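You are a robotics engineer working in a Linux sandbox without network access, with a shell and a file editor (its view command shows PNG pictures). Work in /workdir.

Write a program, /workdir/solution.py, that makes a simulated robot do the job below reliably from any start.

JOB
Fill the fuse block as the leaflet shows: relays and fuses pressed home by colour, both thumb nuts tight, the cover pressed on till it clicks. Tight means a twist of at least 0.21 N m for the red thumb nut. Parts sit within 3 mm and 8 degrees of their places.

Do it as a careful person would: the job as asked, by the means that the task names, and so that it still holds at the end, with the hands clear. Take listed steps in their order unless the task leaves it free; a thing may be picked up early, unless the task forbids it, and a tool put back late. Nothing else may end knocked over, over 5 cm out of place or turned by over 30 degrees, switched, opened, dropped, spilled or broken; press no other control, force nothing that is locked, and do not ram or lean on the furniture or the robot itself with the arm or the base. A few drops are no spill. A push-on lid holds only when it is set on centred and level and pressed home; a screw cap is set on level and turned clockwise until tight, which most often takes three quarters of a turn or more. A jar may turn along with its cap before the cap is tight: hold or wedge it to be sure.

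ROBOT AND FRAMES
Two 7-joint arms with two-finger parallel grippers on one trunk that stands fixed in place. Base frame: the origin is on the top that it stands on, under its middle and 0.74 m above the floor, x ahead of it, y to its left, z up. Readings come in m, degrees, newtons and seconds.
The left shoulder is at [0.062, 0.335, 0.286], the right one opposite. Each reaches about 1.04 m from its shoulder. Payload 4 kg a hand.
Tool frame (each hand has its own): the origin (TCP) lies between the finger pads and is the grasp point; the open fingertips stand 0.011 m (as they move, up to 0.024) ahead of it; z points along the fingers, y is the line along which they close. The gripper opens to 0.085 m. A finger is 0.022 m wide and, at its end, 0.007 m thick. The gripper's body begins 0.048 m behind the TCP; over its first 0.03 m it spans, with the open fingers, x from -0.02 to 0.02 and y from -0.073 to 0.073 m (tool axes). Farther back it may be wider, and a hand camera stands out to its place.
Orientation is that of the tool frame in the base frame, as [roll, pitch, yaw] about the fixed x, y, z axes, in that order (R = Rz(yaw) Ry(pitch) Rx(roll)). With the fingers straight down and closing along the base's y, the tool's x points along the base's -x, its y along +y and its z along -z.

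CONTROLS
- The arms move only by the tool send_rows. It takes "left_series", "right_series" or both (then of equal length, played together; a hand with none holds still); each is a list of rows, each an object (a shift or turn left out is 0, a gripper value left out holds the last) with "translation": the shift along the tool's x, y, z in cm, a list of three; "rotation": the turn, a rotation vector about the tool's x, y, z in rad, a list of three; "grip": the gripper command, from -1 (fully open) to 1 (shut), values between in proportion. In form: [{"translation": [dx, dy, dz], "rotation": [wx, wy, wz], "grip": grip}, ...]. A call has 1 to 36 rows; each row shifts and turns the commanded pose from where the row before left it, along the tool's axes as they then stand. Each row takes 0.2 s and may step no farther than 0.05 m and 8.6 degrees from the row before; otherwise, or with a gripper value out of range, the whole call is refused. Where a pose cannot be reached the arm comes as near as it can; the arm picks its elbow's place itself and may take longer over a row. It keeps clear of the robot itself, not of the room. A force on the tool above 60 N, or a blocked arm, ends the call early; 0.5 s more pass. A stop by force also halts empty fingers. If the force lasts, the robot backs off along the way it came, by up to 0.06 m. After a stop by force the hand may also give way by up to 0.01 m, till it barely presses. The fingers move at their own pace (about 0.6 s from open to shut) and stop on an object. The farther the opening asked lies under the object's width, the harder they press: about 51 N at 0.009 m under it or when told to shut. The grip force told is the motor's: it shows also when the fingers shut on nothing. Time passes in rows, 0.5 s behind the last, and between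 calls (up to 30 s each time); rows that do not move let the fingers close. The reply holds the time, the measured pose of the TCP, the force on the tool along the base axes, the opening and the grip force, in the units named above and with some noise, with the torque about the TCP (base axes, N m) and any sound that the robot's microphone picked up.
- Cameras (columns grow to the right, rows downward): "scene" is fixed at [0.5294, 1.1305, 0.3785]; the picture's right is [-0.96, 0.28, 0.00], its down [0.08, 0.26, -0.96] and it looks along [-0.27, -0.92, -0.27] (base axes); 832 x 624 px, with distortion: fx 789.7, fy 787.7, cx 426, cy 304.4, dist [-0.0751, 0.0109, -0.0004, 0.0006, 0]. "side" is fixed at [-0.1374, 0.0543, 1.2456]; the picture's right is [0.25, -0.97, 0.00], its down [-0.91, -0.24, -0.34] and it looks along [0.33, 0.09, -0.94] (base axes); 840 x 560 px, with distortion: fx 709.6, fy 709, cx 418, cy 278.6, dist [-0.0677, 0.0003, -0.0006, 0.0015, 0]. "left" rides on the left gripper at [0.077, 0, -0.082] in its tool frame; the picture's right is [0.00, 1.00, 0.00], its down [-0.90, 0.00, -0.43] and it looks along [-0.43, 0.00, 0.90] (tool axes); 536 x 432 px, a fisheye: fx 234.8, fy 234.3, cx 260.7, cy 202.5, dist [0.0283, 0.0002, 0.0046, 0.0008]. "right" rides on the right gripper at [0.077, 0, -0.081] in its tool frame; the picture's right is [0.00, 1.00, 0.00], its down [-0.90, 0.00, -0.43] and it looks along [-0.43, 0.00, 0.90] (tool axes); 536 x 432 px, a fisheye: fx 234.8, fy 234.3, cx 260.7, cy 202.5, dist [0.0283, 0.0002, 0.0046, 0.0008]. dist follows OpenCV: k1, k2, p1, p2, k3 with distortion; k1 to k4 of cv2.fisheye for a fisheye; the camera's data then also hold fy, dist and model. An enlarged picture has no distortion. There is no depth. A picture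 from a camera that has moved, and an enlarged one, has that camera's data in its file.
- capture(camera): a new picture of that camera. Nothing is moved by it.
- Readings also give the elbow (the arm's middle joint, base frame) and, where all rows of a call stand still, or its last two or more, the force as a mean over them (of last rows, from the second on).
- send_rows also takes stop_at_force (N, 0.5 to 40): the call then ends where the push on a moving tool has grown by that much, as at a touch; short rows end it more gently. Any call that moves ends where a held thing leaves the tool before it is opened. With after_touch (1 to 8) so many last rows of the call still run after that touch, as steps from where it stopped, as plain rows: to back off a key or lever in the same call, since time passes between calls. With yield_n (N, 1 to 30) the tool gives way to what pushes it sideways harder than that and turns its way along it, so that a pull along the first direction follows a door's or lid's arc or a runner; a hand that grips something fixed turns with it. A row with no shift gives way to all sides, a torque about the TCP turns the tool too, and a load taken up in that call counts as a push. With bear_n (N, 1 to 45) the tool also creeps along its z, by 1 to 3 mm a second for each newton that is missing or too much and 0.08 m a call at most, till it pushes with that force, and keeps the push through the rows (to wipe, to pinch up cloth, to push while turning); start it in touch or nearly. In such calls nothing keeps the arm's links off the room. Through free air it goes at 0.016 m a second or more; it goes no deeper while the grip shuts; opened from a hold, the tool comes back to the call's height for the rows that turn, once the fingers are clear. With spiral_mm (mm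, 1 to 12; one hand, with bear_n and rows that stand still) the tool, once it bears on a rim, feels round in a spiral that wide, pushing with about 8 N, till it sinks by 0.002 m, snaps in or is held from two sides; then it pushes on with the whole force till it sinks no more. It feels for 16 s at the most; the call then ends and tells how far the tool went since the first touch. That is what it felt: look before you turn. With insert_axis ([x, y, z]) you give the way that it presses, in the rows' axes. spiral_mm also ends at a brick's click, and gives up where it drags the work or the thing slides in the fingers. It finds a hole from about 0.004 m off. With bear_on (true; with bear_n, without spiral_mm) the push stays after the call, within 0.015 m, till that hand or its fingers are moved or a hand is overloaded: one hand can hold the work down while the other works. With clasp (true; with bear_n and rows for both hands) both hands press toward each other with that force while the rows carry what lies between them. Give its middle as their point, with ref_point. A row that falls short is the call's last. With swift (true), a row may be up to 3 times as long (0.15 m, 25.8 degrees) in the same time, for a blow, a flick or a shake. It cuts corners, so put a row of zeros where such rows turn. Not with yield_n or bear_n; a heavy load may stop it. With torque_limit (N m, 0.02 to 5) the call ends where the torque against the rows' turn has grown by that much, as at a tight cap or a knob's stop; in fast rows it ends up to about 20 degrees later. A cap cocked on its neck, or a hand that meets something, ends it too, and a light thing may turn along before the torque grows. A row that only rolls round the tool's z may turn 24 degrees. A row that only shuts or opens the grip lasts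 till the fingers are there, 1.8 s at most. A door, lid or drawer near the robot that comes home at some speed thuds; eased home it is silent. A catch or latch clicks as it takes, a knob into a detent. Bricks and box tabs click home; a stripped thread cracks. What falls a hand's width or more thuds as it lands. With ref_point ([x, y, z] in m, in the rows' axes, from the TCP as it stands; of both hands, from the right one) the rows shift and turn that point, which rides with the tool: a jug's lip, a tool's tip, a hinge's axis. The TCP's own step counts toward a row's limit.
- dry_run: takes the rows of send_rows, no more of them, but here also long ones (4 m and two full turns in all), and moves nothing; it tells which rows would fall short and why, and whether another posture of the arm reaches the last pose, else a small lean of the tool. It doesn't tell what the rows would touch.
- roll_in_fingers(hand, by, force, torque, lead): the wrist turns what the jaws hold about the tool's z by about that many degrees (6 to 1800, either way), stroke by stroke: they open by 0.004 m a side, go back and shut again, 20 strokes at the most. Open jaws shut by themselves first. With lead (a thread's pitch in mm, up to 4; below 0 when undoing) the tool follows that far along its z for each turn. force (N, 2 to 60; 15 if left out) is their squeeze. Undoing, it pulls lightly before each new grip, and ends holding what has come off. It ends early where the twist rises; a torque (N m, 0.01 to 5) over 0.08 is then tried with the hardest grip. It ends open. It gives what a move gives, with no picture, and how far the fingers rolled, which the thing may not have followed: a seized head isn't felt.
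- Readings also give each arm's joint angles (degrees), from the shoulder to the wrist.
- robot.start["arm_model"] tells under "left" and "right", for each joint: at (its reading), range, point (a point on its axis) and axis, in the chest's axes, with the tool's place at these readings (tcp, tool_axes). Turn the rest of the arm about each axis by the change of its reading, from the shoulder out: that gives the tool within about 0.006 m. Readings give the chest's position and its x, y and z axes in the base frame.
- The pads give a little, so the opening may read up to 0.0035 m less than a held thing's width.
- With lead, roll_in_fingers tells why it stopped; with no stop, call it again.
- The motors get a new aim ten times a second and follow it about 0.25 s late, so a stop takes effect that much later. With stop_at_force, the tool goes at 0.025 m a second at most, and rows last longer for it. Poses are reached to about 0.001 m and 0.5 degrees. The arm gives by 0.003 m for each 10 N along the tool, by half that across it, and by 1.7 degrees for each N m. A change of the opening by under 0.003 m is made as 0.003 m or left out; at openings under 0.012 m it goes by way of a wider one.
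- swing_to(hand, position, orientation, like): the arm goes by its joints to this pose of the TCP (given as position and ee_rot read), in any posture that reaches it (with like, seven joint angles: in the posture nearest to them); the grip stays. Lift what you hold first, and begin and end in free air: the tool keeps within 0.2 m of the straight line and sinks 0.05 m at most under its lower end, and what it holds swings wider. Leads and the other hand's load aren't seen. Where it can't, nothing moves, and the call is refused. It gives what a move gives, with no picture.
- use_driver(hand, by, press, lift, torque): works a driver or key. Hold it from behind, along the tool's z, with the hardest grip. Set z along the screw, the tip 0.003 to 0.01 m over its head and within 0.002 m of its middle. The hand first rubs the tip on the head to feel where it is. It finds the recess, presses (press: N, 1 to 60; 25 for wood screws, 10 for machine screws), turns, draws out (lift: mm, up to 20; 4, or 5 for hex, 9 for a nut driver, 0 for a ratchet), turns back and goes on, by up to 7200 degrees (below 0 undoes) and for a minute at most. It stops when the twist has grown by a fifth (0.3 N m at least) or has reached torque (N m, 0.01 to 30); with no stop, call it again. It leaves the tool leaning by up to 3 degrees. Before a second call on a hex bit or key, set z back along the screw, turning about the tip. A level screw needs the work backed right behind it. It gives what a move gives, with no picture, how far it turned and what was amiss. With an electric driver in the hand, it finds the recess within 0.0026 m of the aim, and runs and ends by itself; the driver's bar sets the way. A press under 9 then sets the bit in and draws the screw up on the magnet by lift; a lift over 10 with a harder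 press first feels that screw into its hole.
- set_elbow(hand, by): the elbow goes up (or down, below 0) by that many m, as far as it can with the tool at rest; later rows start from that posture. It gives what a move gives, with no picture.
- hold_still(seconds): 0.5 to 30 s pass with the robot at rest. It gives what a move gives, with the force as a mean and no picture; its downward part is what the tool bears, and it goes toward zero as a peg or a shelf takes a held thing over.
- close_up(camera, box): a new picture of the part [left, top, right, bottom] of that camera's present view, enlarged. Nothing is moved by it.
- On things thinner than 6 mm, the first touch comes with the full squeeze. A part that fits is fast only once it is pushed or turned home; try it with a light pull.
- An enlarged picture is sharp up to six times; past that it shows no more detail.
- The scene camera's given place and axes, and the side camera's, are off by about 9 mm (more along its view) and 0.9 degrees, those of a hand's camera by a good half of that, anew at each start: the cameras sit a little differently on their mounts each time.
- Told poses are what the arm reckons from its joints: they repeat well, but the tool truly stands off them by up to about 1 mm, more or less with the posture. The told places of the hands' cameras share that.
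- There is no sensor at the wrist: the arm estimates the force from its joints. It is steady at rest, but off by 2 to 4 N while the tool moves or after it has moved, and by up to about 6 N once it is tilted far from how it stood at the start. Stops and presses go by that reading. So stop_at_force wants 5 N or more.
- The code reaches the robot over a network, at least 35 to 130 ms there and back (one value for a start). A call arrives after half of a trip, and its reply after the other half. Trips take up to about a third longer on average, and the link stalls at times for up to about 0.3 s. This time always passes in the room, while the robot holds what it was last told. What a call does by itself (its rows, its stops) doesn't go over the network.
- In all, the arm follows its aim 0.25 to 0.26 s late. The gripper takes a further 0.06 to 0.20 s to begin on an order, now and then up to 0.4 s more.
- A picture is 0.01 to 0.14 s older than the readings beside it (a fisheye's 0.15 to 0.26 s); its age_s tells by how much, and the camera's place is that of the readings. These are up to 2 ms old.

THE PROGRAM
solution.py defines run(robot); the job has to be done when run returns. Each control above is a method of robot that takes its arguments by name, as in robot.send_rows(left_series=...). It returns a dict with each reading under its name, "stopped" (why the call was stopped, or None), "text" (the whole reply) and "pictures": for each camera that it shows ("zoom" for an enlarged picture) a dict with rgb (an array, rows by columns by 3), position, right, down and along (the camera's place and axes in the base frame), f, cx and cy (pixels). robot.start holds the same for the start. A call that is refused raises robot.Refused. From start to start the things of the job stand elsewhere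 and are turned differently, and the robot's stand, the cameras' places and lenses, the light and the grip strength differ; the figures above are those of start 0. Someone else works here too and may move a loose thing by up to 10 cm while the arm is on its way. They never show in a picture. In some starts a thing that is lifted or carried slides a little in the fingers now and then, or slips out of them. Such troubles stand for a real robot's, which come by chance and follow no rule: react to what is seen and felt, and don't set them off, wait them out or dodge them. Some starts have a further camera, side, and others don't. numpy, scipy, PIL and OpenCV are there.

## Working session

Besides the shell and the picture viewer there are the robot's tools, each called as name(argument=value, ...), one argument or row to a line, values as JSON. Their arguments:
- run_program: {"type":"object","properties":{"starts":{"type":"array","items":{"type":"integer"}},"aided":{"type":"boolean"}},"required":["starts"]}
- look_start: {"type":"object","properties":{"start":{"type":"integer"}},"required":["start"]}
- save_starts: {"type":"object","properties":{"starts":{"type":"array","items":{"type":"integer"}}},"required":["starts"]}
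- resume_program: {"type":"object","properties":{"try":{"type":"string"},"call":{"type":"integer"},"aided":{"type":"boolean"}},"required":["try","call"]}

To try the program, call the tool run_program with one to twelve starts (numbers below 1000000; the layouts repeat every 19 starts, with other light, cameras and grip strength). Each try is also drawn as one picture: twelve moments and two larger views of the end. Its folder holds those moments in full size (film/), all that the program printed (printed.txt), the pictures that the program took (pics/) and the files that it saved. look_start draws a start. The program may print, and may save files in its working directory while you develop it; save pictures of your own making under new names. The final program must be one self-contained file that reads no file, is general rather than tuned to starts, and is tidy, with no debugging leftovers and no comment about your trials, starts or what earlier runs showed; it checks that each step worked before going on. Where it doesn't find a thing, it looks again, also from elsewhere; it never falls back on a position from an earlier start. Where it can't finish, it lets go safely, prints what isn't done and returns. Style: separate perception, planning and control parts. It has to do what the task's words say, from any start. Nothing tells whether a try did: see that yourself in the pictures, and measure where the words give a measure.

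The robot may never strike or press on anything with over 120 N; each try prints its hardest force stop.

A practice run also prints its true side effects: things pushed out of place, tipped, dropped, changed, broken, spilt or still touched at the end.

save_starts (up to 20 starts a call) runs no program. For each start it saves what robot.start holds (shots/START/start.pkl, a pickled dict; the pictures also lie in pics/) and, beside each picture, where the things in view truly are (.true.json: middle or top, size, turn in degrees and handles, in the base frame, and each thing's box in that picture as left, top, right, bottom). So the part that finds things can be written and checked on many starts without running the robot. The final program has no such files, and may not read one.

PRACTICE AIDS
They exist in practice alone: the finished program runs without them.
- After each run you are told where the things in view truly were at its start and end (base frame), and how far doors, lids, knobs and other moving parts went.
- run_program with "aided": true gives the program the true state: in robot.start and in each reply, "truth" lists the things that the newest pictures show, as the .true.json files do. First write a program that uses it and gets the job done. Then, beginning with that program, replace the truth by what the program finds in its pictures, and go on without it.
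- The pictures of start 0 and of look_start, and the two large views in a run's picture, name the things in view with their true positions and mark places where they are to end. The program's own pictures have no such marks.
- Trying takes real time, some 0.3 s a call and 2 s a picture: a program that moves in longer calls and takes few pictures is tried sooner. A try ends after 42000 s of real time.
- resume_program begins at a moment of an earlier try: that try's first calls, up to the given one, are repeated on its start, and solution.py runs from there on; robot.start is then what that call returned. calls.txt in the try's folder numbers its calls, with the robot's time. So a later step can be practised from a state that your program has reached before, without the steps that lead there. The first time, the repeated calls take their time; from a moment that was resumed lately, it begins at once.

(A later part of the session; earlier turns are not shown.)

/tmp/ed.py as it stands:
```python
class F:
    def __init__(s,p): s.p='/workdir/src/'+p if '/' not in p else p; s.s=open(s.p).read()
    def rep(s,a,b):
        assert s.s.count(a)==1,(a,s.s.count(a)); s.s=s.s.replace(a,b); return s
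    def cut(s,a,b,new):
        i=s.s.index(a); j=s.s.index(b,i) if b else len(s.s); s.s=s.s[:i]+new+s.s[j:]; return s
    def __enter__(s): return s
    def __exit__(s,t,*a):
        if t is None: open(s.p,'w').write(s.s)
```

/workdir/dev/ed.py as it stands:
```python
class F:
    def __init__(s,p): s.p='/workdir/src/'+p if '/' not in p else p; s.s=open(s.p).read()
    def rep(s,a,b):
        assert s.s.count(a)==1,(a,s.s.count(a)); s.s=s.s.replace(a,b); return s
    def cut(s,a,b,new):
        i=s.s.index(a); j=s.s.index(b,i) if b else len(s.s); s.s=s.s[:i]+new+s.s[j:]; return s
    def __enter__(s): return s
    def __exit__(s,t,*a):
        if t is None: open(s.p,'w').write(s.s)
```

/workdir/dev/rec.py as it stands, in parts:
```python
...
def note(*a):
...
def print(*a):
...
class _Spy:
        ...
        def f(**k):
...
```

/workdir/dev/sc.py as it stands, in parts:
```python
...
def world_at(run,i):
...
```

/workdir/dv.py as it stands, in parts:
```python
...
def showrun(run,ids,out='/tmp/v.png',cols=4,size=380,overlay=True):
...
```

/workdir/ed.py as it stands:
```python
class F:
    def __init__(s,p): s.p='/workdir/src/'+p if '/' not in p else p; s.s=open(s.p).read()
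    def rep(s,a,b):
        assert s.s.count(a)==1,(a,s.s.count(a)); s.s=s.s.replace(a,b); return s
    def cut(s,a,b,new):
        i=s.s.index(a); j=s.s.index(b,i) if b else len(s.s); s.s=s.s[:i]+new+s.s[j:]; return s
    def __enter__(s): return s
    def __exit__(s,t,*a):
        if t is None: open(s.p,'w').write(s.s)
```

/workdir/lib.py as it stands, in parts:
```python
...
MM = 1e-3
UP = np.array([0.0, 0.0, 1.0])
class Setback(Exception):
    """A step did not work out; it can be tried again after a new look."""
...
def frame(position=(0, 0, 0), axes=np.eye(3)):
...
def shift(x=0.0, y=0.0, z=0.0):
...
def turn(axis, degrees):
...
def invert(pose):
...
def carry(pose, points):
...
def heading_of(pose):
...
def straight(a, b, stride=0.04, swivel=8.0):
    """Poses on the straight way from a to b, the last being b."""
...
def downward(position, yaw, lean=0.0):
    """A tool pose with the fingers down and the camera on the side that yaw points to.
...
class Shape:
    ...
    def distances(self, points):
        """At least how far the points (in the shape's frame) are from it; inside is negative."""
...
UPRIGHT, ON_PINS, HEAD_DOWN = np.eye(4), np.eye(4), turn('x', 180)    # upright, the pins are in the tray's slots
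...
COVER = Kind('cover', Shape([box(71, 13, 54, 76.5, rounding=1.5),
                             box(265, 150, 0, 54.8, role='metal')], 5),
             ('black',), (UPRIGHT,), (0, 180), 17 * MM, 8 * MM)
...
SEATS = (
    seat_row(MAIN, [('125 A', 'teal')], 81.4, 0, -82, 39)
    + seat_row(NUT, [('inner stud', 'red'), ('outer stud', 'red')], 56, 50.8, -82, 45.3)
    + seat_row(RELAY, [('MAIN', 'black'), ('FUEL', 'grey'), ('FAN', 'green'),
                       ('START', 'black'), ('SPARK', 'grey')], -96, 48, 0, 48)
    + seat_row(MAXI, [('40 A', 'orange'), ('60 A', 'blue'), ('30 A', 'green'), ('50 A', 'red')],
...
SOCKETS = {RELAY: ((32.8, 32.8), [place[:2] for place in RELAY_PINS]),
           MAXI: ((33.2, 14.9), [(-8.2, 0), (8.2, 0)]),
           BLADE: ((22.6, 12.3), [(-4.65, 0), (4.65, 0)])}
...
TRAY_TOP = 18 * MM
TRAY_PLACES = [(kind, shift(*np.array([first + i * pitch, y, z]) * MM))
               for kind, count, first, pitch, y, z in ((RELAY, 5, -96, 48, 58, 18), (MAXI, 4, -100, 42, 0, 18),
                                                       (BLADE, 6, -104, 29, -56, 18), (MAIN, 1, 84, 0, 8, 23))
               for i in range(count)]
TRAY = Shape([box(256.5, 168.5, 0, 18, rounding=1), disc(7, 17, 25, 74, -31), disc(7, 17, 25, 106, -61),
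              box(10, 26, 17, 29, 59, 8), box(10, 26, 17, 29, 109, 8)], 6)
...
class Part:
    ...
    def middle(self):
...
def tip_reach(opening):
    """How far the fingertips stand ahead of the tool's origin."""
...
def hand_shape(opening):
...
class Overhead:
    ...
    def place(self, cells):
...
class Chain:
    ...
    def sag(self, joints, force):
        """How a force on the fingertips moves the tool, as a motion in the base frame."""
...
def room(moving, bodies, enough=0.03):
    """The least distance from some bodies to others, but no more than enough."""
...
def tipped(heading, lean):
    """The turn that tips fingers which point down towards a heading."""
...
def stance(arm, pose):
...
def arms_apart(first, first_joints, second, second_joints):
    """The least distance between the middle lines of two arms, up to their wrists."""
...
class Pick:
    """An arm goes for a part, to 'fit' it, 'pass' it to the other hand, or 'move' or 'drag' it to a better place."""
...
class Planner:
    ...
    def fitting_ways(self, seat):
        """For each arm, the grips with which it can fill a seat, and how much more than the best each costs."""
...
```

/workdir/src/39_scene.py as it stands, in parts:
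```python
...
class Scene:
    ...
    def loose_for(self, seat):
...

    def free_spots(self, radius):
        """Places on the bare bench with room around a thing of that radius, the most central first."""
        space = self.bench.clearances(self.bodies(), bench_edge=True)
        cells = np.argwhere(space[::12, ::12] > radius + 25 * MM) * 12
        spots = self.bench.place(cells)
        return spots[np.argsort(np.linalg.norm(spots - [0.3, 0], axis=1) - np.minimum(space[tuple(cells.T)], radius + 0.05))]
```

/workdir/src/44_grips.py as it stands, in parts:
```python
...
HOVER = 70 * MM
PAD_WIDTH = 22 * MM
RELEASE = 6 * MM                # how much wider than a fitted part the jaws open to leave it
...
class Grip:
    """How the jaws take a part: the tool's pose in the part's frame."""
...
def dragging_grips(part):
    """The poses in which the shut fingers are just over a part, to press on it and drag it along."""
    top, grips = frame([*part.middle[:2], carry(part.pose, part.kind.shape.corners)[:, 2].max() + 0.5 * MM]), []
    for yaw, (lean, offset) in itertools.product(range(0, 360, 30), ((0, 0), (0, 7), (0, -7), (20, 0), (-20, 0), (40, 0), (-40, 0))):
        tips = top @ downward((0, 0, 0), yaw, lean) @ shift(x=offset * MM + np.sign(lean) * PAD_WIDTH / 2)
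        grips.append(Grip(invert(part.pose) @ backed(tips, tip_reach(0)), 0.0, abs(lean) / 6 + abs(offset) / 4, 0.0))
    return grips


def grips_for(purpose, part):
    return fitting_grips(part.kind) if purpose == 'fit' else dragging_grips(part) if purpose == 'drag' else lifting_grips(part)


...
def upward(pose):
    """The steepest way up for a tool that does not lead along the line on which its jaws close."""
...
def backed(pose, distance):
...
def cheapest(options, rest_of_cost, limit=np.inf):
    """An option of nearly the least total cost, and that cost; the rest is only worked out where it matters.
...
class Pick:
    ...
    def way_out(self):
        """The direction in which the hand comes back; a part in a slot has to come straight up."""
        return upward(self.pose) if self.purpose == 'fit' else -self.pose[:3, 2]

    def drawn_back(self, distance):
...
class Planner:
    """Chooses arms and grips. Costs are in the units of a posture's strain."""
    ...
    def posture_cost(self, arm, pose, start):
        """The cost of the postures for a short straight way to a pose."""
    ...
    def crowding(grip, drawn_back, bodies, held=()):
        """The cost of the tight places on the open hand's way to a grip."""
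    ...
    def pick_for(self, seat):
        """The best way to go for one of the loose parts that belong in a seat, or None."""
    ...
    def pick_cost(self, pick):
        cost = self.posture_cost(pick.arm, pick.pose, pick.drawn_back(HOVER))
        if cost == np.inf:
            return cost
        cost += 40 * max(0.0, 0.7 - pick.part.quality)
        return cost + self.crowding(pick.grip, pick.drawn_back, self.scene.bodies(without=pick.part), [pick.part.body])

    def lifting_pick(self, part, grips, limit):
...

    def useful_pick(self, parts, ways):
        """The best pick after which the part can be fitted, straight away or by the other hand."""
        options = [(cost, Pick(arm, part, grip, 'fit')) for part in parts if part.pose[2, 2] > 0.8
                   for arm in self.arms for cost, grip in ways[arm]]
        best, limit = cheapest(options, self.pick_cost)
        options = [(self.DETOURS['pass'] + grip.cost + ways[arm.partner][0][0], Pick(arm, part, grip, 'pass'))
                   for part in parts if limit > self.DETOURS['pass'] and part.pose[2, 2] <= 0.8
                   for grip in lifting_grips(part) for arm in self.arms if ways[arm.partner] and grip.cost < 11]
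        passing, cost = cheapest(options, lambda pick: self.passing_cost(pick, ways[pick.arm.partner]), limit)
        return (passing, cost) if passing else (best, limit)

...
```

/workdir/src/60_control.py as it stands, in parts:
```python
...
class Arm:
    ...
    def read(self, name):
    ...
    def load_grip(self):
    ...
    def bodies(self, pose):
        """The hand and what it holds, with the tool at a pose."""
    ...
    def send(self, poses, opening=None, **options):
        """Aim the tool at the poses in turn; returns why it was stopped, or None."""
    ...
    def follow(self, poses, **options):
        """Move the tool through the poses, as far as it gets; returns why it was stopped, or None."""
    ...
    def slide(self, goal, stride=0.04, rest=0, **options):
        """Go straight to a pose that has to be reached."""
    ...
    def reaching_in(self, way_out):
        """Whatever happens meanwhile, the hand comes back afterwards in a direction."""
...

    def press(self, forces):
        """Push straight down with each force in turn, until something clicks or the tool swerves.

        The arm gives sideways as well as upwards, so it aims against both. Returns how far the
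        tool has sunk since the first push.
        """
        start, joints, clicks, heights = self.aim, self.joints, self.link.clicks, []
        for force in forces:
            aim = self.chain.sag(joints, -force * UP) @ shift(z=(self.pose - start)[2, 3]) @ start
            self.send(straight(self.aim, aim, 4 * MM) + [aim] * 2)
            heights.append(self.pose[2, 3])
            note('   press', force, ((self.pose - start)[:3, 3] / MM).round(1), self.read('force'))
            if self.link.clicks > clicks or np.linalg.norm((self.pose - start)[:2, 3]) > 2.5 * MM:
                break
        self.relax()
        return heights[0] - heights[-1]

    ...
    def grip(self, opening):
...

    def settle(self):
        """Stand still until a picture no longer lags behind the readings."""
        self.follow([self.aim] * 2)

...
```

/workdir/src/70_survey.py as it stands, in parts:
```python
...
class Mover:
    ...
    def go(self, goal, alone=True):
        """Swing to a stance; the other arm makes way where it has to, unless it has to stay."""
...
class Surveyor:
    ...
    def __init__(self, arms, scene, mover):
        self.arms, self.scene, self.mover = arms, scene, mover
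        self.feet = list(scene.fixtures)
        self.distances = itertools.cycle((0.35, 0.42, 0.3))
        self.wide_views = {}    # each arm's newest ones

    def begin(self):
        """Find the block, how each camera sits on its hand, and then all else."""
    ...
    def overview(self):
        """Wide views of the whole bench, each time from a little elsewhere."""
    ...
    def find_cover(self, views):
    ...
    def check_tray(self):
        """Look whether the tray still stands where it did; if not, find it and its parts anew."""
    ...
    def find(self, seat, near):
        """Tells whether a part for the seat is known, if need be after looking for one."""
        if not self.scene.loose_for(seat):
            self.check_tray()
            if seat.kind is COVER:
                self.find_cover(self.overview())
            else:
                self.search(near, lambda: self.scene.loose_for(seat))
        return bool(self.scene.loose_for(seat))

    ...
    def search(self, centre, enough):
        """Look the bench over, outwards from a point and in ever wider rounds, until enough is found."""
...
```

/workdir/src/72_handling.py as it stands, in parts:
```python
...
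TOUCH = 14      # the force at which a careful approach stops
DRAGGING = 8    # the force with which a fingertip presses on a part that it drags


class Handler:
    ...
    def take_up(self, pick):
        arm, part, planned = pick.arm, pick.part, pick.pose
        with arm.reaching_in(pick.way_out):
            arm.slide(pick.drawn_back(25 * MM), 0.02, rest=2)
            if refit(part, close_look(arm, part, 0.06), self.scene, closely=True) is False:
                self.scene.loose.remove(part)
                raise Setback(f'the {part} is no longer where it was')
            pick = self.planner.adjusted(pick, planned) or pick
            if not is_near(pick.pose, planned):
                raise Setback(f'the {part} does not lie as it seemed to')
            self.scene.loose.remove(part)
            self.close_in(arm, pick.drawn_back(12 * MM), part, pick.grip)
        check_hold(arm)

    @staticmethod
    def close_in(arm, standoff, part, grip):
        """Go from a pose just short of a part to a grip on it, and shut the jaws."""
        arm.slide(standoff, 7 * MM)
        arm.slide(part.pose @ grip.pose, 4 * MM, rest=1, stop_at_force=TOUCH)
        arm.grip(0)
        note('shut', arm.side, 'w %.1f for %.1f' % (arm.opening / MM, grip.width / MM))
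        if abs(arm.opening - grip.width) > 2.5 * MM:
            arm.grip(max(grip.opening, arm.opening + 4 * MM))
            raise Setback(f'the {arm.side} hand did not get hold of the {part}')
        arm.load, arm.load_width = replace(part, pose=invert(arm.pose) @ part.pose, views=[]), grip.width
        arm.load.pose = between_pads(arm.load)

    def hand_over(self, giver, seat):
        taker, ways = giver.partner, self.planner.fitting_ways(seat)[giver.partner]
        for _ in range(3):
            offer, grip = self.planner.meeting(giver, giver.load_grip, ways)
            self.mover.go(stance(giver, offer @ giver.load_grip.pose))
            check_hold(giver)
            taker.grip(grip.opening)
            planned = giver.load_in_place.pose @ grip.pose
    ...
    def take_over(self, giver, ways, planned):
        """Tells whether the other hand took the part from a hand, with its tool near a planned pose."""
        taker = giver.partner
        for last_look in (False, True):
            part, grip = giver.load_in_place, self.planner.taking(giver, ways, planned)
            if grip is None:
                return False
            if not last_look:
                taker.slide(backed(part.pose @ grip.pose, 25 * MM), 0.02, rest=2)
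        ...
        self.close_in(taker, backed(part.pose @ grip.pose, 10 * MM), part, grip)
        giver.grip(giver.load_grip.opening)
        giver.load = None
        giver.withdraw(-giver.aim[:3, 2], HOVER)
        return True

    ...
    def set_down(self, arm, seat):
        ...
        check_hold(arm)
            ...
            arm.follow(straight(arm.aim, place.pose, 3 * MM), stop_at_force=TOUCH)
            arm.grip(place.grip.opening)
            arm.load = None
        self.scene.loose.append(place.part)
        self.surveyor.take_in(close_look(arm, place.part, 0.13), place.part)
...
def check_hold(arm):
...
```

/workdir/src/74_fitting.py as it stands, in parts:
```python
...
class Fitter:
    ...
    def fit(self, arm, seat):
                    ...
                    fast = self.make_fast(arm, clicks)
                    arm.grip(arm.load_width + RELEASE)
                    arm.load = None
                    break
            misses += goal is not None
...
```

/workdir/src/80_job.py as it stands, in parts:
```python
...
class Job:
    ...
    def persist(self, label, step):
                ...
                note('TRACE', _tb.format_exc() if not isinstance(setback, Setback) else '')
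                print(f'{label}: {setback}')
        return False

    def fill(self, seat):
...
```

View /tmp/v.png

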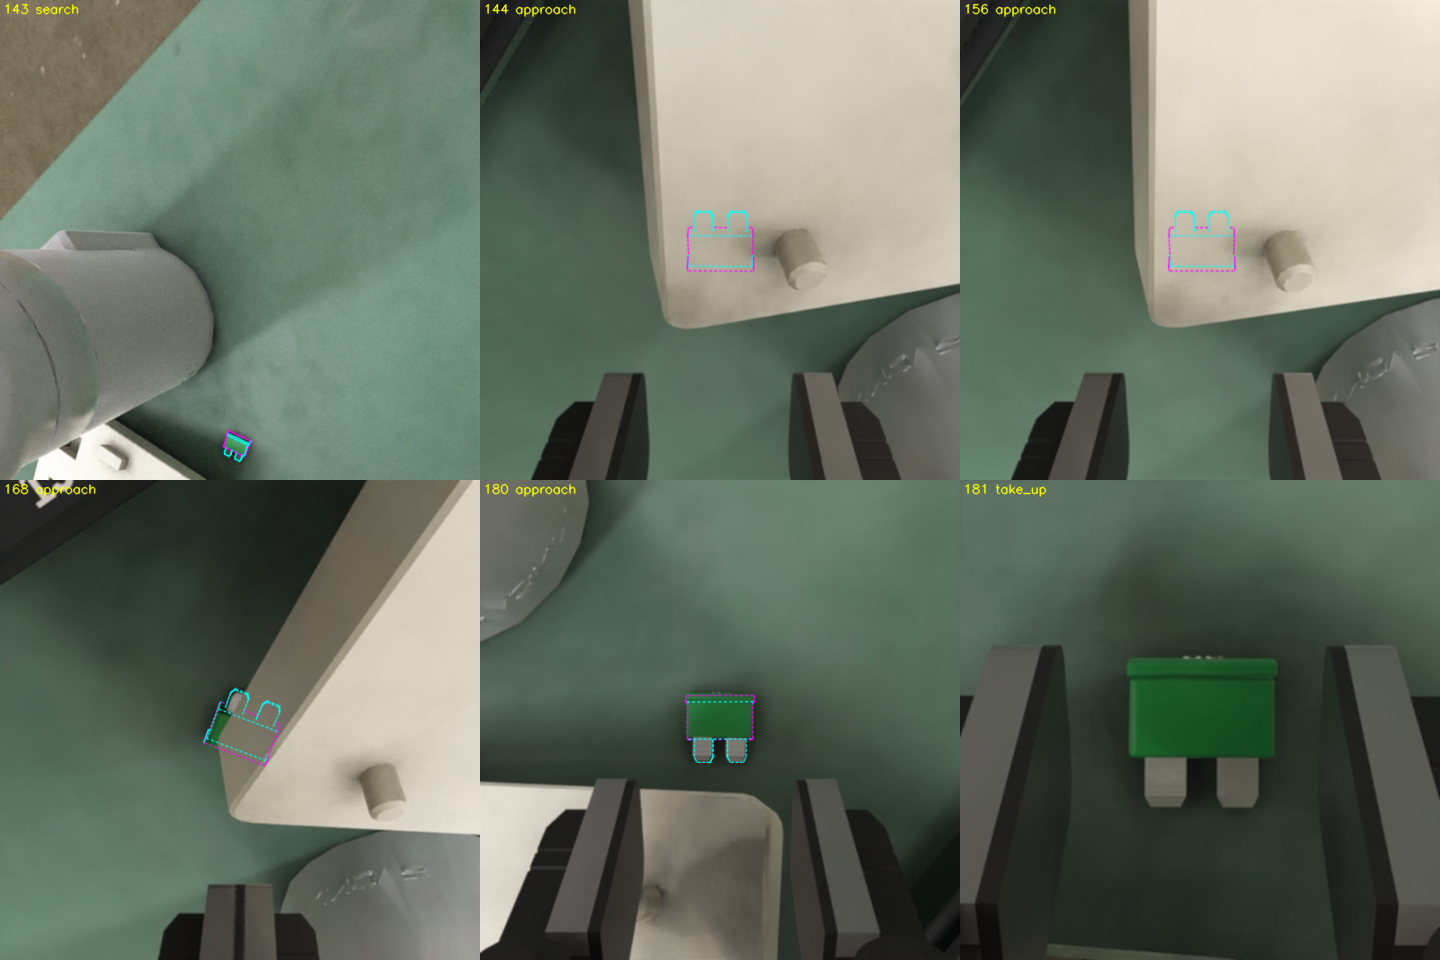

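```bash
cd /workdir && ./py - <<'E'
from ed import F
with F('39_scene.py') as f:
    f.rep("""    def free_spots(self""", '''    def is_wedged(self, part):
        """Whether a part's pins stick in the tray where this has no place for them."""
        local = invert(self.tray) @ part.pose
        off_place = all(np.linalg.norm((place - local)[:2, 3]) > 5 * MM for _, place in TRAY_PLACES)
        return off_place and local[2, 2] > 0.9 and TRAY.distances(carry(local, part.kind.shape.corners)).min() < -3 * MM

    def free_spots(self''')
with F('44_grips.py') as f:
    f.cut("    top, grips = frame([*part.middle[:2]", "def grips_for(", '''    top, grips = [*part.middle[:2], carry(part.pose, part.kind.shape.corners)[:, 2].max()], []
    for yaw, (lean, offset) in itertools.product(range(0, 360, 30), ((0, 0), (0, 7), (0, -7), (20, 0), (-20, 0), (40, 0), (-40, 0))):
        pose = fingertips_over(top, yaw, lean) @ shift(x=offset * MM)
        grips.append(Grip(invert(part.pose) @ pose, 0.0, abs(lean) / 6 + abs(offset) / 4, 0.0))
    return grips


def fingertips_over(point, yaw, lean):
    """The tool's pose with the lowest bit of the shut fingers just over a point."""
    return downward(point + 0.5 * MM * UP, yaw, lean) @ shift(x=np.sign(lean) * PAD_WIDTH / 2, z=-tip_reach(0))


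''')
    f.rep("""    def useful_pick(self""", '''    def steadying(self, pick):
        """The tool pose in which the other hand holds the tray down, close by a part that is pulled out of it."""
        arm, shut, options = pick.arm.partner, Grip(UPRIGHT, 0.0, play=0.0), []
        pulling = [(hand_shape(pick.grip.opening), pick.drawn_back(gap)) for gap in (0, 0.025, 0.05)]
        for distance, heading, lean in itertools.product((0.025, 0.04, 0.06, 0.09), range(0, 360, 30), (35, 50, -35)):
            spot = np.r_[pick.part.middle[:2], TRAY_TOP] + distance * turn('z', heading)[:3, 0]
            if np.all(np.abs(carry(invert(self.scene.tray), spot)[:2]) < TRAY.high[:2] - 12 * MM):
                options.append((150 * distance + abs(lean) / 10, fingertips_over(spot, heading + 180 * (lean > 0), lean)))

        def rest_of_cost(pose):
            cost = self.posture_cost(arm, pose, backed(pose, HOVER))
            if (cost == np.inf or room([(hand_shape(0), backed(pose, gap)) for gap in (0, HOVER)], pulling) < 8 * MM
                    or arms_apart(arm, stance(arm, pose).joints, pick.arm, pick.arm.joints) < 0.115):
                return np.inf
            return cost + self.crowding(shut, functools.partial(backed, pose), self.scene.bodies())

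        pose, _ = cheapest(options, rest_of_cost)
        if pose is None:
            raise Setback('the other hand finds no room to hold the tray down')
        return pose

    def useful_pick(self''')
with F('60_control.py') as f:
    f.cut("    def press(self, forces):", "            heights.append", '''    def push_down(self, start, joints, force):
        """Push straight down under a pose. The arm gives sideways as well as upwards, so it aims against both."""
        aim = self.chain.sag(joints, -force * UP) @ shift(z=(self.pose - start)[2, 3]) @ start
        self.send(straight(self.aim, aim, 4 * MM) + [aim] * 2)

    def press(self, forces):
        """Push with each force in turn, until something clicks or the tool swerves; returns how far it sank after the first."""
        start, joints, clicks, heights = self.aim, self.joints, self.link.clicks, []
        for force in forces:
            self.push_down(start, joints, force)
''')
with F('72_handling.py') as f:
    f.rep("""DRAGGING = 8    # the force with which a fingertip presses on a part that it drags
""", """DRAGGING = 8    # the force with which a fingertip presses on a part that it drags
STEADYING = 35  # and on the tray, to hold it down
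""")
    f.rep("""            self.close_in(arm, pick.drawn_back(12 * MM), part, pick.grip)
        check_hold(arm)
""", '''            self.close_in(arm, pick.drawn_back(12 * MM), part, pick.grip)
            if self.scene.is_wedged(part):
                self.pull_free(pick)
        check_hold(arm)

    def pull_free(self, pick):
        """Pull a gripped part out of the tray while the other hand holds that down; let go if it does not come."""
        arm, helper = pick.arm, pick.arm.partner
        try:
            pose = self.planner.steadying(pick)
            helper.grip(0)
            self.mover.go(stance(helper, backed(pose, HOVER)), alone=False)
            with helper.reaching_in(-pose[:3, 2]):
                helper.slide(backed(pose, 12 * MM), 0.02)
                helper.slide(pose, 4 * MM, rest=1, stop_at_force=TOUCH)
                helper.push_down(pose, helper.joints, STEADYING)
                note('steady', helper.side, pose[:3, 3], helper.read('force'), (helper.pose - pose)[:3, 3] / MM)
                for _ in range(12): arm.send([shift(z=2 * MM) @ arm.aim] * 2); note('   pull', (arm.aim - pick.pose)[2, 3] / MM, (arm.pose - pick.pose)[:3, 3] / MM, arm.read('force'), arm.opening, helper.read('force'), (helper.pose - pose)[:3, 3] / MM)
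                arm.slide(pick.drawn_back(25 * MM), 3 * MM, rest=2)
        except Setback:
            arm.grip(pick.grip.opening)
            raise
''')
with F('70_survey.py') as f:
    f.rep("""        self.wide_views = {}    # each arm's newest ones
""", """        self.wide_views = {}    # each arm's newest ones
        self.in_doubt = False   # whether the tray may have been moved
""")
    f.rep("""        if not self.scene.loose_for(seat):
            self.check_tray()
            if seat.kind is COVER:
                self.find_cover(self.overview())
            else:
                self.search(near, lambda: self.scene.loose_for(seat))
""", """        if self.in_doubt or not self.scene.loose_for(seat):
            self.in_doubt = False
            self.check_tray()
        if seat.kind is not COVER:
            self.search(near, lambda: self.scene.loose_for(seat))
        elif not self.scene.loose_for(seat):
            self.find_cover(self.overview())
""")
with F('80_job.py') as f:
    f.rep("""                print(f'{label}: {setback}')
""", """                print(f'{label}: {setback}')
                self.surveyor.in_doubt = True
""")
E
python build.py dev/rec.py "resume=('031_start100',486)" until=15 setbacks=4; sed -n 480,490p runs/031_start100/calls.txt | cut -c1-120; ./py - <<'E'
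from dev.sc import *
L,R,sc,d=world_at('031_start100',95)
P=Planner([L,R],sc); p=P.pick_for(SEATS[15]); put(R,stance(R,p.pose).joints,0.005)
print([ (str(q),sc.is_wedged(q)) for q in sc.loose]); t=time.time(); s=P.steadying(p); print(s,p.pose,time.time()-t)
E
```

```text
2622 lines
480 1119.3 s send_rows
481 1120.6 s send_rows
482 1121.5 s swing_to
483 1122.6 s send_rows
484 1124.8 s send_rows
485 1124.9 s close_up
486 1127.7 s send_rows
487 1131.5 s swing_to
488 1132.5 s send_rows
489 1132.6 s close_up
490 1134.5 s send_rows
[('green blade fuse', False), ('blue blade fuse', np.False_), ('black cover', np.False_), ('yellow blade fuse', np.True_)]
[[ 0.71  0.5  -0.5   0.38]
 [ 0.41 -0.87 -0.29  0.02]
 [-0.57  0.   -0.82  0.04]
 [ 0.    0.    0.    1.  ]] [[-0.21  0.98  0.    0.3 ]
 [ 0.98  0.21  0.   -0.03]
 [ 0.    0.   -1.    0.05]
 [ 0.    0.    0.    1.  ]] 0.35723137855529785
```

resume_program(
  try="031_start100",
  call=485,
  aided=true,
)

```text
start 100: the program ran to its end; ended at 1468 s after 206 calls; force stops 0; side effects: none; picture: runs/032_start100/film.png
truly, at the start (base frame, m): main fuse middle [0.333, -0.156, 0.028], turned -90.0 degrees; black plug-in relay middle [0.383, -0.072, 0.025], turned -90.0 degrees; grey plug-in relay middle [0.448, 0.075, 0.014], turned 85.0 degrees; green plug-in relay middle [0.383, -0.12, 0.025], turned -90.0 degrees; black plug-in relay middle [0.425, -0.263, 0.014], turned -25.0 degrees; grey plug-in relay middle [0.383, -0.024, 0.025], turned -90.0 degrees; orange maxi fuse middle [0.325, -0.056, 0.023], turned -90.0 degrees; blue maxi fuse middle [0.325, 0.028, 0.023], turned -90.0 degrees; green maxi fuse middle [0.325, -0.098, 0.023], turned -90.0 degrees; red maxi fuse middle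 [0.325, -0.014, 0.023], turned -90.0 degrees; red blade fuse middle [0.269, -0.055, 0.021], turned -90.0 degrees; blue blade fuse middle [0.158, 0.082, 0.002], turned -34.0 degrees; beige blade fuse middle [0.161, -0.079, 0.002], turned -142.0 degrees; yellow blade fuse middle [0.298, -0.028, 0.021], turned -78.0 degrees; blue blade fuse middle [0.269, -0.084, 0.021], turned -90.0 degrees; green blade fuse middle [0.269, -0.026, 0.021], turned -90.0 degrees
truly, at the end (base frame, m): main fuse middle [0.277, 0.159, 0.045], turned -90.0 degrees; black plug-in relay middle [0.359, 0.336, 0.055], turned -90.0 degrees; grey plug-in relay middle [0.358, 0.143, 0.06], turned -90.0 degrees; green plug-in relay middle [0.359, 0.24, 0.055], turned -90.0 degrees; black plug-in relay middle [0.359, 0.192, 0.055], turned -90.0 degrees; grey plug-in relay middle [0.359, 0.288, 0.056], turned -90.0 degrees; orange maxi fuse middle [0.3, 0.343, 0.054], turned -90.0 degrees; blue maxi fuse middle [0.3, 0.304, 0.054], turned -90.0 degrees; green maxi fuse middle [0.3, 0.265, 0.054], turned -90.0 degrees; red maxi fuse middle [0.3, 0.226, 0.054], turned -90.0 degrees; red blade fuse middle [0.263, 0.349, 0.046], turned -90.0 degrees; blue blade fuse middle [0.158, 0.082, 0.002], turned -34.0 degrees; beige blade fuse middle [0.263, 0.297, 0.046], turned 90.0 degrees; yellow blade fuse middle [0.297, 0.144, 0.105], turned -99.0 degrees; blue blade fuse middle [0.263, 0.323, 0.046], turned -90.0 degrees; green blade fuse middle [0.301, 0.06, 0.06], turned 67.0 degrees
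yellow blade fuse (20 A): the right hand did not get through: it fell short
yellow blade fuse (20 A): the right arm was stopped: stopped (right hand): the held thing left the tool; the commanded pose is now the measured one
yellow blade fuse (20 A): the fingers find no room at the part
yellow blade fuse (20 A): the fingers find no room at the part
yellow blade fuse (20 A): the fingers find no room at the part
ABORT too many setbacks
```

```bash
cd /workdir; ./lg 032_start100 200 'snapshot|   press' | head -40
```

```text
#486 t1125 v0 pick_for == yellow blade fuse (20 A): right fit at [ 0.298 -0.028  0.024] q0.96 up 1.00 lean 0 gripcost 0.3 
#495 t1140 v2 shut right w 5.2 for 5.1
#501 t1151 v2 steady left [0.38  0.02  0.045] [-1.5, 0.0, 36.1] [-0.757  0.366 -1.588]
#502 t1152 v2    pull 2.0000000000000018 [-0.088  0.374 -0.452] [3.3, -0.2, -4.6] 0.0052 [-1.6, 0.0, 36.3] [-0.757  0.366 -1.588]
#503 t1153 v2    pull 4.0000000000000036 [ 0.012  0.374 -0.252] [3.9, 0.3, -10.3] 0.0052 [-1.5, 0.0, 36.5] [-0.757  0.366 -1.488]
#504 t1154 v2    pull 6.000000000000005 [0.412 0.074 1.748] [3.1, -1.5, -16.0] 0.0052 [-1.4, 1.6, 38.6] [-0.257  0.366 -0.788]
#505 t1155 v2    pull 8.000000000000007 [0.912 0.174 3.748] [4.5, -1.4, -16.6] 0.0052 [-1.3, 1.7, 39.6] [ 0.043  0.366 -0.388]
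#506 t1156 v2    pull 10.000000000000009 [1.412 0.274 5.248] [5.9, -2.2, -18.2] 0.0052 [-1.0, 1.8, 40.2] [ 0.043  0.166 -0.388]
#507 t1157 v2    pull 12.00000000000001 [1.412 0.474 7.348] [6.5, -0.9, -18.4] 0.0052 [0.6, 4.2, 35.6] [ 2.143  3.766 -3.088]
#508 t1158 v2    pull 14.000000000000012 [1.912 0.274 8.748] [7.4, -0.3, -19.4] 0.0052 [0.5, 4.1, 35.9] [ 2.343  3.666 -2.788]
#509 t1159 v2    pull 16.000000000000014 [ 2.012  0.374 10.448] [7.8, -0.7, -20.5] 0.0052 [0.9, 3.9, 36.5] [ 2.543  3.666 -2.388]
#510 t1160 v2    pull 18.000000000000014 [-0.288 -0.926 13.348] [3.5, -2.5, -15.9] 0.0052 [1.9, 5.1, 29.2] [ 3.343  4.166 -4.588]
#511 t1161 v2    pull 20.000000000000018 [-1.388 -1.126 15.348] [-0.1, -3.0, -14.2] 0.0052 [2.0, 3.0, 28.4] [ 3.343  3.766 -4.988]
#512 t1162 v2    pull 22.000000000000018 [-2.188 -1.226 17.548] [-0.9, -4.4, -14.6] 0.0052 [3.5, 3.5, 30.8] [ 3.443  3.566 -5.088]
#513 t1163 v2    pull 24.00000000000002 [-1.988 -1.326 20.148] [-1.6, -4.6, -15.2] 0.0052 [3.8, 2.5, 29.4] [ 3.843  3.266 -5.188]
#518 t1172 v2 PRINT yellow blade fuse (20 A): the right hand did not get through: it fell short
#518 t1172 v2 resting_place [0.18  0.01  0.013] 
#530 t1197 v5 pick_for == yellow blade fuse (20 A): right fit at [ 0.294 -0.025  0.03 ] q0.96 up 1.00 lean 0 gripcost 0.3 
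#539 t1210 v7 shut right w 5.2 for 5.1
#543 t1220 v7     swing_to right F [1.9, -2.3, 2.4] w 0.0 stopped (right hand): the held thing left the tool; the commanded pose is now the measured one
#543 t1220 v7 PRINT yellow blade fuse (20 A): the right arm was stopped: stopped (right hand): the held thing left the tool; the commanded pose is now the measured one
#580 t1287 v19 PRINT yellow blade fuse (20 A): the fingers find no room at the part
#658 t1413 v43 PRINT yellow blade fuse (20 A): the fingers find no room at the part
#692 t1468 v54 PRINT yellow blade fuse (20 A): the fingers find no room at the part
#692 t1468 v54 ABORT too many setbacks
#692 t1468 v54 END real 1629 cpu 69
```

```bash
cd /workdir && ./py - <<'E'
from dv import *
d=showrun('032_start100',[1,2,3,4,5,6,7,14],cols=4,size=380,overlay='after')
for i in range(0,9):
    r=d['views'][i]; T=r['truth']; T=T['things'] if isinstance(T,dict) else T
    print(i,r['tag'],[(t['name'][:3],t['centre'],t['yaw'],t['tilt']) for t in T if 'blade' in t['name'] and t['name'][:3] in('yel','gre')], r['state']['tray'][:2,3].round(3),round(heading_of(r['state']['tray']),1))
E
```

```text
0 approach [('yel', [0.298, -0.028, 0.021], -78.0, 0), ('gre', [0.269, -0.026, 0.021], -90.0, 0)] [ 0.32 -0.07] -90.2
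1 take_up [('yel', [0.298, -0.028, 0.021], -78.0, 0), ('gre', [0.269, -0.026, 0.021], -90.0, 0)] [ 0.32 -0.07] -90.2
2 set_down [('yel', [0.295, -0.026, 0.024], -78.0, 4), ('gre', [0.276, -0.014, 0.02], -1.0, 88)] [ 0.32 -0.07] -90.2
3 check_tray/locate [('yel', [0.295, -0.026, 0.024], -78.0, 4), ('gre', [0.276, -0.014, 0.02], -1.0, 88)] [ 0.32 -0.07] -90.2
4 search [('yel', [0.295, -0.026, 0.024], -78.0, 4), ('gre', [0.276, -0.014, 0.02], -1.0, 88)] [ 0.32 -0.07] -90.2
5 approach [('yel', [0.295, -0.026, 0.024], -78.0, 4), ('gre', [0.276, -0.014, 0.02], -1.0, 88)] [ 0.32 -0.07] -90.2
6 take_up [('yel', [0.295, -0.026, 0.024], -78.0, 4), ('gre', [0.276, -0.014, 0.02], -1.0, 88)] [ 0.32 -0.07] -90.2
7 check_tray/locate [('yel', [0.297, 0.144, 0.105], -99.0, 15), ('gre', [0.301, 0.06, 0.06], 67.0, 85)] [ 0.32 -0.07] -90.2
8 wide [('yel', [0.297, 0.144, 0.105], -99.0, 15), ('gre', [0.301, 0.06, 0.06], 67.0, 85)] [ 0.32 -0.07] -90.2
```

View /tmp/v.png

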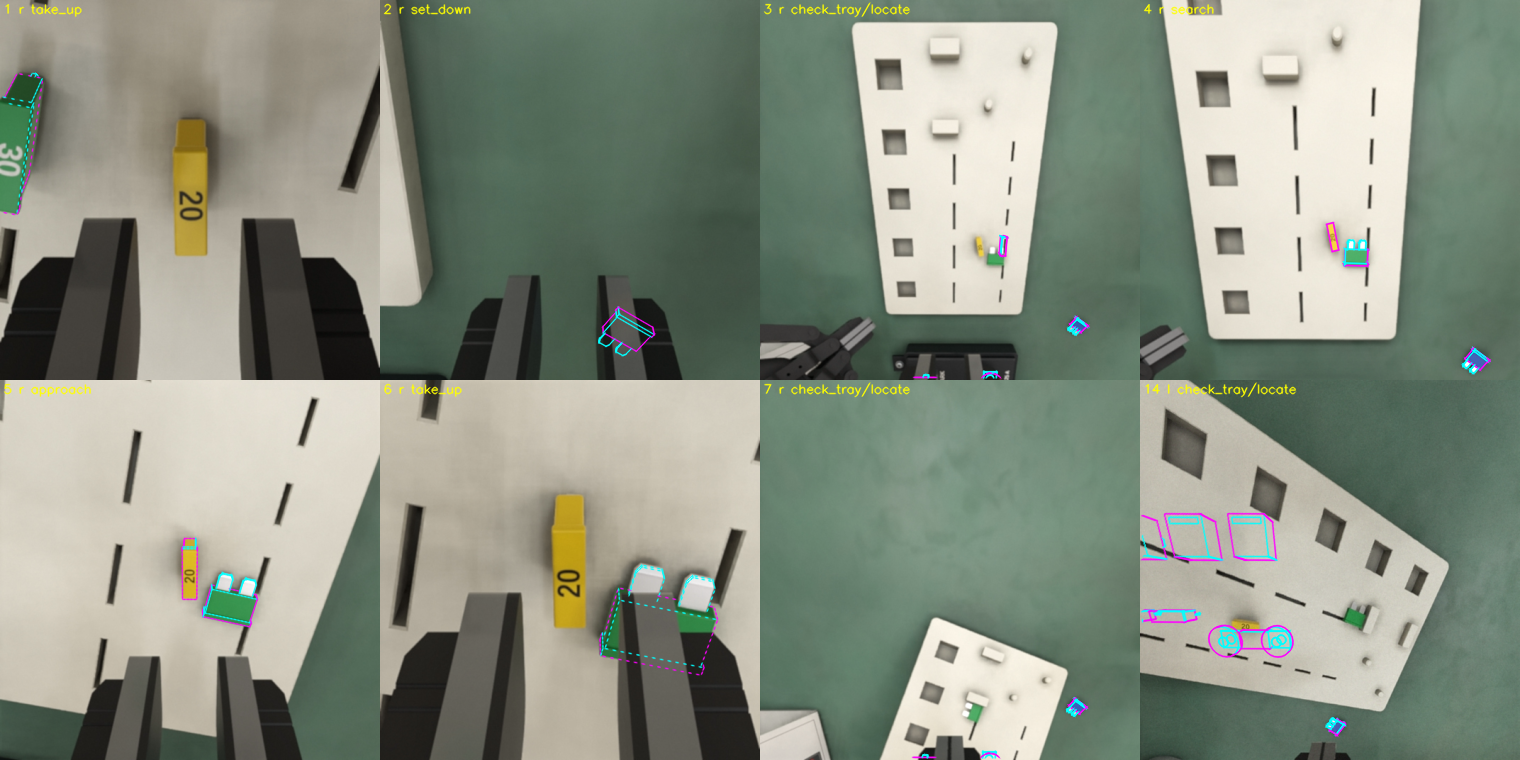

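```bash
cd /workdir && ./py - <<'E'
from ed import F
with F('39_scene.py') as f:
    f.cut("    def is_wedged(self, part):", "    def free_spots(self", '''    def is_wedged(self, part):
        """Whether a part stands on its pins in the tray where this has no place for them."""
        local = invert(self.tray) @ part.pose
        return (part.kind in SOCKETS and local[2, 2] > 0.9 and TRAY.distances(carry(local, part.kind.shape.corners)).min() < 2 * MM
                and all(np.linalg.norm((place - local)[:2, 3]) > 5 * MM for _, place in TRAY_PLACES))

''')
with F('44_grips.py') as f:
    f.rep("fingertips_over(top, yaw, lean) @ shift(x=offset * MM)", "fingertips_over(top, downward((0, 0, 0), yaw, lean)) @ shift(x=offset * MM)")
    f.cut("def fingertips_over(", "def grips_for(", '''def fingertips_over(point, attitude):
    """The tool's pose, turned in some way, with the lowest bit of the shut hand just over a point."""
    corners = carry(attitude, hand_shape(0).corners)
    return frame(point + 0.5 * MM * UP - corners[corners[:, 2] < corners[:, 2].min() + 0.1 * MM].mean(0)) @ attitude


''')
    f.cut("        for distance, heading, lean in itertools.product((0.025", "        def rest_of_cost(pose):", '''        for distance, heading in itertools.product((0.025, 0.035, 0.05, 0.07), range(0, 360, 30)):
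            spot = np.r_[pick.part.middle[:2], TRAY_TOP] + distance * turn('z', heading)[:3, 0]
            pushed, pulled = (TRAY.high[:2] + [[1], [-1]] * point[:2] for point in carry(invert(self.scene.tray), [spot, pick.part.middle]))
            leverage = (pushed / pulled).min()      # about the tray's edges
            options += [(40 * (1 - leverage) + lean / 10, fingertips_over(spot, tipped(heading + 180, lean) @ downward((0, 0, 0), heading + yaw)))
                        for lean in (30, 40, 50) for yaw in range(0, 360, 45) if leverage > 0.4]

''')
with F('60_control.py') as f:
    f.rep("""    def settle(self):""", """    def let_go(self, opening):
        self.grip(opening)
        self.load = None

    def settle(self):""")
with F('72_handling.py') as f:
    f.rep("""        giver.grip(giver.load_grip.opening)
        giver.load = None
""", """        giver.let_go(giver.load_grip.opening)
""")
    f.rep("""            arm.grip(place.grip.opening)
            arm.load = None
""", """            arm.let_go(place.grip.opening)
""")
    f.rep("""        except Setback:
            arm.grip(pick.grip.opening)
""", """        except Setback:
            arm.follow(straight(arm.aim, pick.pose, 3 * MM), stop_at_force=TOUCH)
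            arm.let_go(pick.grip.opening)
""")
    f.rep("STEADYING = 35", "STEADYING = 42")
with F('74_fitting.py') as f:
    f.rep("""                    arm.grip(arm.load_width + RELEASE)
                    arm.load = None
""", """                    arm.let_go(arm.load_width + RELEASE)
""")
E
python build.py dev/rec.py "resume=('031_start100',486)" until=15 setbacks=1; ./py - <<'E'
from dev.sc import *
L,R,sc,d=world_at('031_start100',95)
P=Planner([L,R],sc); p=P.pick_for(SEATS[15]); put(R,stance(R,p.pose).joints,0.005)
print([ (str(q),sc.is_wedged(q)) for q in sc.loose]); t=time.time(); s=P.steadying(p); print(s,p.pose,time.time()-t)
tip=carry(s,[0,0,tip_reach(0)]); print(carry(invert(sc.tray),[tip,p.part.middle])/MM, stance(L,s).joints)
E
```

```text
2627 lines
[('green blade fuse', False), ('blue blade fuse', np.False_), ('black cover', False), ('yellow blade fuse', True)]
[[ 0.66  0.5  -0.56  0.36]
 [ 0.38 -0.87 -0.32  0.01]
 [-0.64  0.   -0.77  0.04]
 [ 0.    0.    0.    1.  ]] [[-0.21  0.98  0.    0.3 ]
 [ 0.98  0.21  0.   -0.03]
 [ 0.    0.   -1.    0.05]
 [ 0.    0.    0.    1.  ]] 2.552968740463257
[[-74.54  27.31  25.97]
 [-43.58 -25.92  24.53]] [ 24.63  53.74   0.02  90.02 -34.83  66.57 -31.67]
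```

```bash
cd /workdir && ./py - <<'E'
from ed import F
with F('44_grips.py') as f:
    f.rep("return upward(self.pose) if self.purpose == 'fit' else -self.pose[:3, 2]", "return upward(self.pose) if self.part.pose[2, 2] > 0.8 else -self.pose[:3, 2]")
    f.rep("""        return cost + self.crowding(pick.grip, pick.drawn_back, self.scene.bodies(without=pick.part), [pick.part.body])
""", """        cost += self.crowding(pick.grip, pick.drawn_back, self.scene.bodies(without=pick.part), [pick.part.body])
        if cost < np.inf and self.scene.is_wedged(pick.part):
            return np.inf if pick.purpose == 'drag' else cost + self.steadying(pick)[1] / 2
        return cost
""")
    f.cut("    def steadying(self, pick):", "    def useful_pick(self", '''    def steadying(self, pick):
        """The tool pose in which the other hand holds the tray down while a part is pulled out of it, and its cost."""
        arm, shut, options = pick.arm.partner, Grip(UPRIGHT, 0.0, play=0.0), []
        pulling = [(hand_shape(pick.grip.opening), pick.drawn_back(gap)) for gap in (0, 0.025, 0.05)]
        joints = stance(pick.arm, pick.pose).joints
        for distance, heading in itertools.product((0.03, 0.05), range(0, 360, 30)):
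            spot = np.r_[pick.part.middle[:2], TRAY_TOP] + distance * turn('z', heading)[:3, 0]
            pushed, pulled = (TRAY.high[:2] + [[1], [-1]] * point[:2] for point in carry(invert(self.scene.tray), [spot, pick.part.middle]))
            leverage = (pushed / pulled).min()      # about the tray's edges
            attitudes = [tipped(heading + 180, lean) @ downward((0, 0, 0), heading + yaw) for lean in (35, 50) for yaw in range(0, 360, 90)]
            options += [(50 * (1 - leverage), fingertips_over(spot, attitude)) for attitude in attitudes if leverage > 0.4]

        def rest_of_cost(pose):
            cost = self.posture_cost(arm, pose, backed(pose, HOVER))
            if (cost == np.inf or arms_apart(arm, stance(arm, pose).joints, pick.arm, joints) < 0.115
                    or room([(hand_shape(0), backed(pose, gap)) for gap in (0, HOVER)], pulling) < 6 * MM):
                return np.inf
            return cost + self.crowding(shut, functools.partial(backed, pose), self.scene.bodies())

        return cheapest(options, rest_of_cost)

''')
with F('72_handling.py') as f:
    f.rep("""            pose = self.planner.steadying(pick)
""", """            pose, _ = self.planner.steadying(pick)
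            if pose is None:
                raise Setback('the other hand finds no room to hold the tray down')
""")
E
python build.py dev/rec.py "resume=('031_start100',486)" until=15 setbacks=1; ./py - <<'E'
from dev.sc import *
L,R,sc,d=world_at('031_start100',95)
P=Planner([L,R],sc); t=time.time(); p=P.pick_for(SEATS[15]); print(p.arm.side,p.purpose,time.time()-t)
t=time.time(); s,c=P.steadying(p); print(c,s,p.pose,time.time()-t)
tip=carry(s,[0,0,tip_reach(0)]); print(carry(invert(sc.tray),[tip,p.part.middle])/MM, stance(p.arm.partner,s).joints)
E
```

```text
2630 lines
right fit 16.717381954193115
26.412307643307244 [[ 0.87 -0.41 -0.29  0.33]
 [-0.5  -0.71 -0.5   0.02]
 [-0.    0.57 -0.82  0.04]
 [ 0.    0.    0.    1.  ]] [[-0.2   0.98 -0.04  0.3 ]
 [ 0.96  0.21  0.17 -0.03]
 [ 0.17  0.   -0.98  0.05]
 [ 0.    0.    0.    1.  ]] 0.39542412757873535
[[-81.98  -3.91  22.92]
 [-43.58 -25.92  24.53]] [ 23.25  42.97   0.03 118.38 -60.21  41.04  61.09]
```

```bash
cd /workdir && ./py - <<'E'
from dev.sc import *
L,R,sc,d=world_at('031_start100',95)
P=Planner([L,R],sc); seat=SEATS[15]; W=P.fitting_ways(seat); part=sc.loose_for(seat)[0]
for arm in (L,R):
    for c,g in W[arm][:9]:
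        p=Pick(arm,part,g,'fit'); pc=P.posture_cost(arm,p.pose,p.drawn_back(HOVER))
        if pc==np.inf: continue
        s,k=P.steadying(p)
        tip=carry(invert(sc.tray),carry(s,[0,0,tip_reach(0)]))/MM if s is not None else None
        print(arm.side,'way %.1f post %.1f'%(c,pc),'x',p.pose[:3,0].round(1),'steady %.1f'%k,tip)
E
```

```text
left way 10.3 post 1.7 x [ 0.2 -0.8 -0.5] steady inf None
left way 10.3 post 1.4 x [ 0.2 -0.9 -0.3] steady inf None
left way 11.1 post 5.1 x [-0.2  0.9  0.3] steady inf None
left way 11.6 post 1.4 x [ 0.2 -0.9 -0.3] steady inf None
right way 0.0 post 0.1 x [-0.2  1.   0. ] steady inf None
right way 0.0 post 2.0 x [ 0.2 -1.  -0. ] steady inf None
right way 0.7 post 0.1 x [-0.2  1.   0. ] steady inf None
right way 0.7 post 2.0 x [ 0.2 -1.  -0. ] steady inf None
right way 3.0 post 1.3 x [-0.2  1.   0.2] steady 26.4 [-81.98  -3.91  22.92]
right way 3.0 post 2.1 x [ 0.2 -1.   0.2] steady inf None
right way 3.9 post 1.2 x [-0.2  1.   0.2] steady 26.4 [-81.98  -3.91  22.92]
right way 3.9 post 2.1 x [ 0.2 -1.   0.2] steady inf None
right way 4.0 post 0.2 x [-0.2  1.  -0.2] steady inf None
```

```bash
cd /workdir && ./py - <<'E'
from dev.sc import *
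L,R,sc,d=world_at('031_start100',95)
P=Planner([L,R],sc); seat=SEATS[15]; W=P.fitting_ways(seat); part=sc.loose_for(seat)[0]
for arm,k in ((L,1),(R,0),(R,1)):
    p=Pick(arm,part,W[arm][k][1],'fit'); H=arm.partner; print(arm.side,p.pose[:3,0].round(1))
    pulling=[(hand_shape(p.grip.opening), p.drawn_back(gap)) for gap in (0, 0.025, 0.05)]; J=stance(arm,p.pose).joints; out=[]
    for dist,h,lean,yaw in itertools.product((0.03,0.05,0.07),range(0,360,30),(20,35,50),range(0,360,90)):
        spot=np.r_[part.middle[:2],TRAY_TOP]+dist*turn('z',h)[:3,0]
        a,b=(TRAY.high[:2]+[[1],[-1]]*q[:2] for q in carry(invert(sc.tray),[spot,part.middle])); lev=(a/b).min()
        if lev<0.58: continue
        pose=fingertips_over(spot,tipped(h+180,lean)@downward((0,0,0),h+yaw)); pc=P.posture_cost(H,pose,backed(pose,HOVER))
        if pc==np.inf: continue
        ap=arms_apart(H,stance(H,pose).joints,arm,J); r=room([(hand_shape(0),backed(pose,g)) for g in (0,HOVER)],pulling)
        if r>-0.002: out.append((round(lev,2),dist,h,lean,yaw,round(pc,1),round(ap,3),round(r*1000),round(P.crowding(Grip(UPRIGHT,0.0,play=0.0),functools.partial(backed,pose),sc.bodies()),1)))
    for o in sorted(out,reverse=True)[:10]: print('   ',*o)
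E
```

```text
left [ 0.2 -0.8 -0.5]
    0.69 0.03 120 50 270 14.4 0.041 0 inf
    0.69 0.03 120 50 180 17.8 0.06 1 inf
    0.69 0.03 120 50 90 13.8 0.041 0 inf
    0.69 0.03 120 35 270 4.1 0.031 2 0.0
    0.69 0.03 120 35 90 3.4 0.031 2 0.0
    0.69 0.03 120 35 0 3.2 0.032 -1 0.0
    0.69 0.03 60 35 270 1.5 0.038 -1 0.0
    0.69 0.03 60 35 90 0.7 0.038 -1 0.0
    0.65 0.03 90 50 270 6.2 0.058 1 0.3
    0.65 0.03 90 50 180 8.7 0.059 2 inf
right [-0.2  1.   0. ]
    0.61 0.05 30 50 270 0.8 0.172 -1 inf
    0.61 0.05 30 50 90 1.6 0.172 -1 inf
    0.59 0.07 270 35 270 5.2 0.057 5 0.0
    0.59 0.07 270 35 90 5.2 0.057 5 0.0
    0.59 0.07 270 35 0 4.8 0.056 5 0.0
right [ 0.2 -1.  -0. ]
    0.61 0.05 30 50 270 0.8 0.172 -1 inf
    0.61 0.05 30 50 90 1.6 0.172 -1 inf
```

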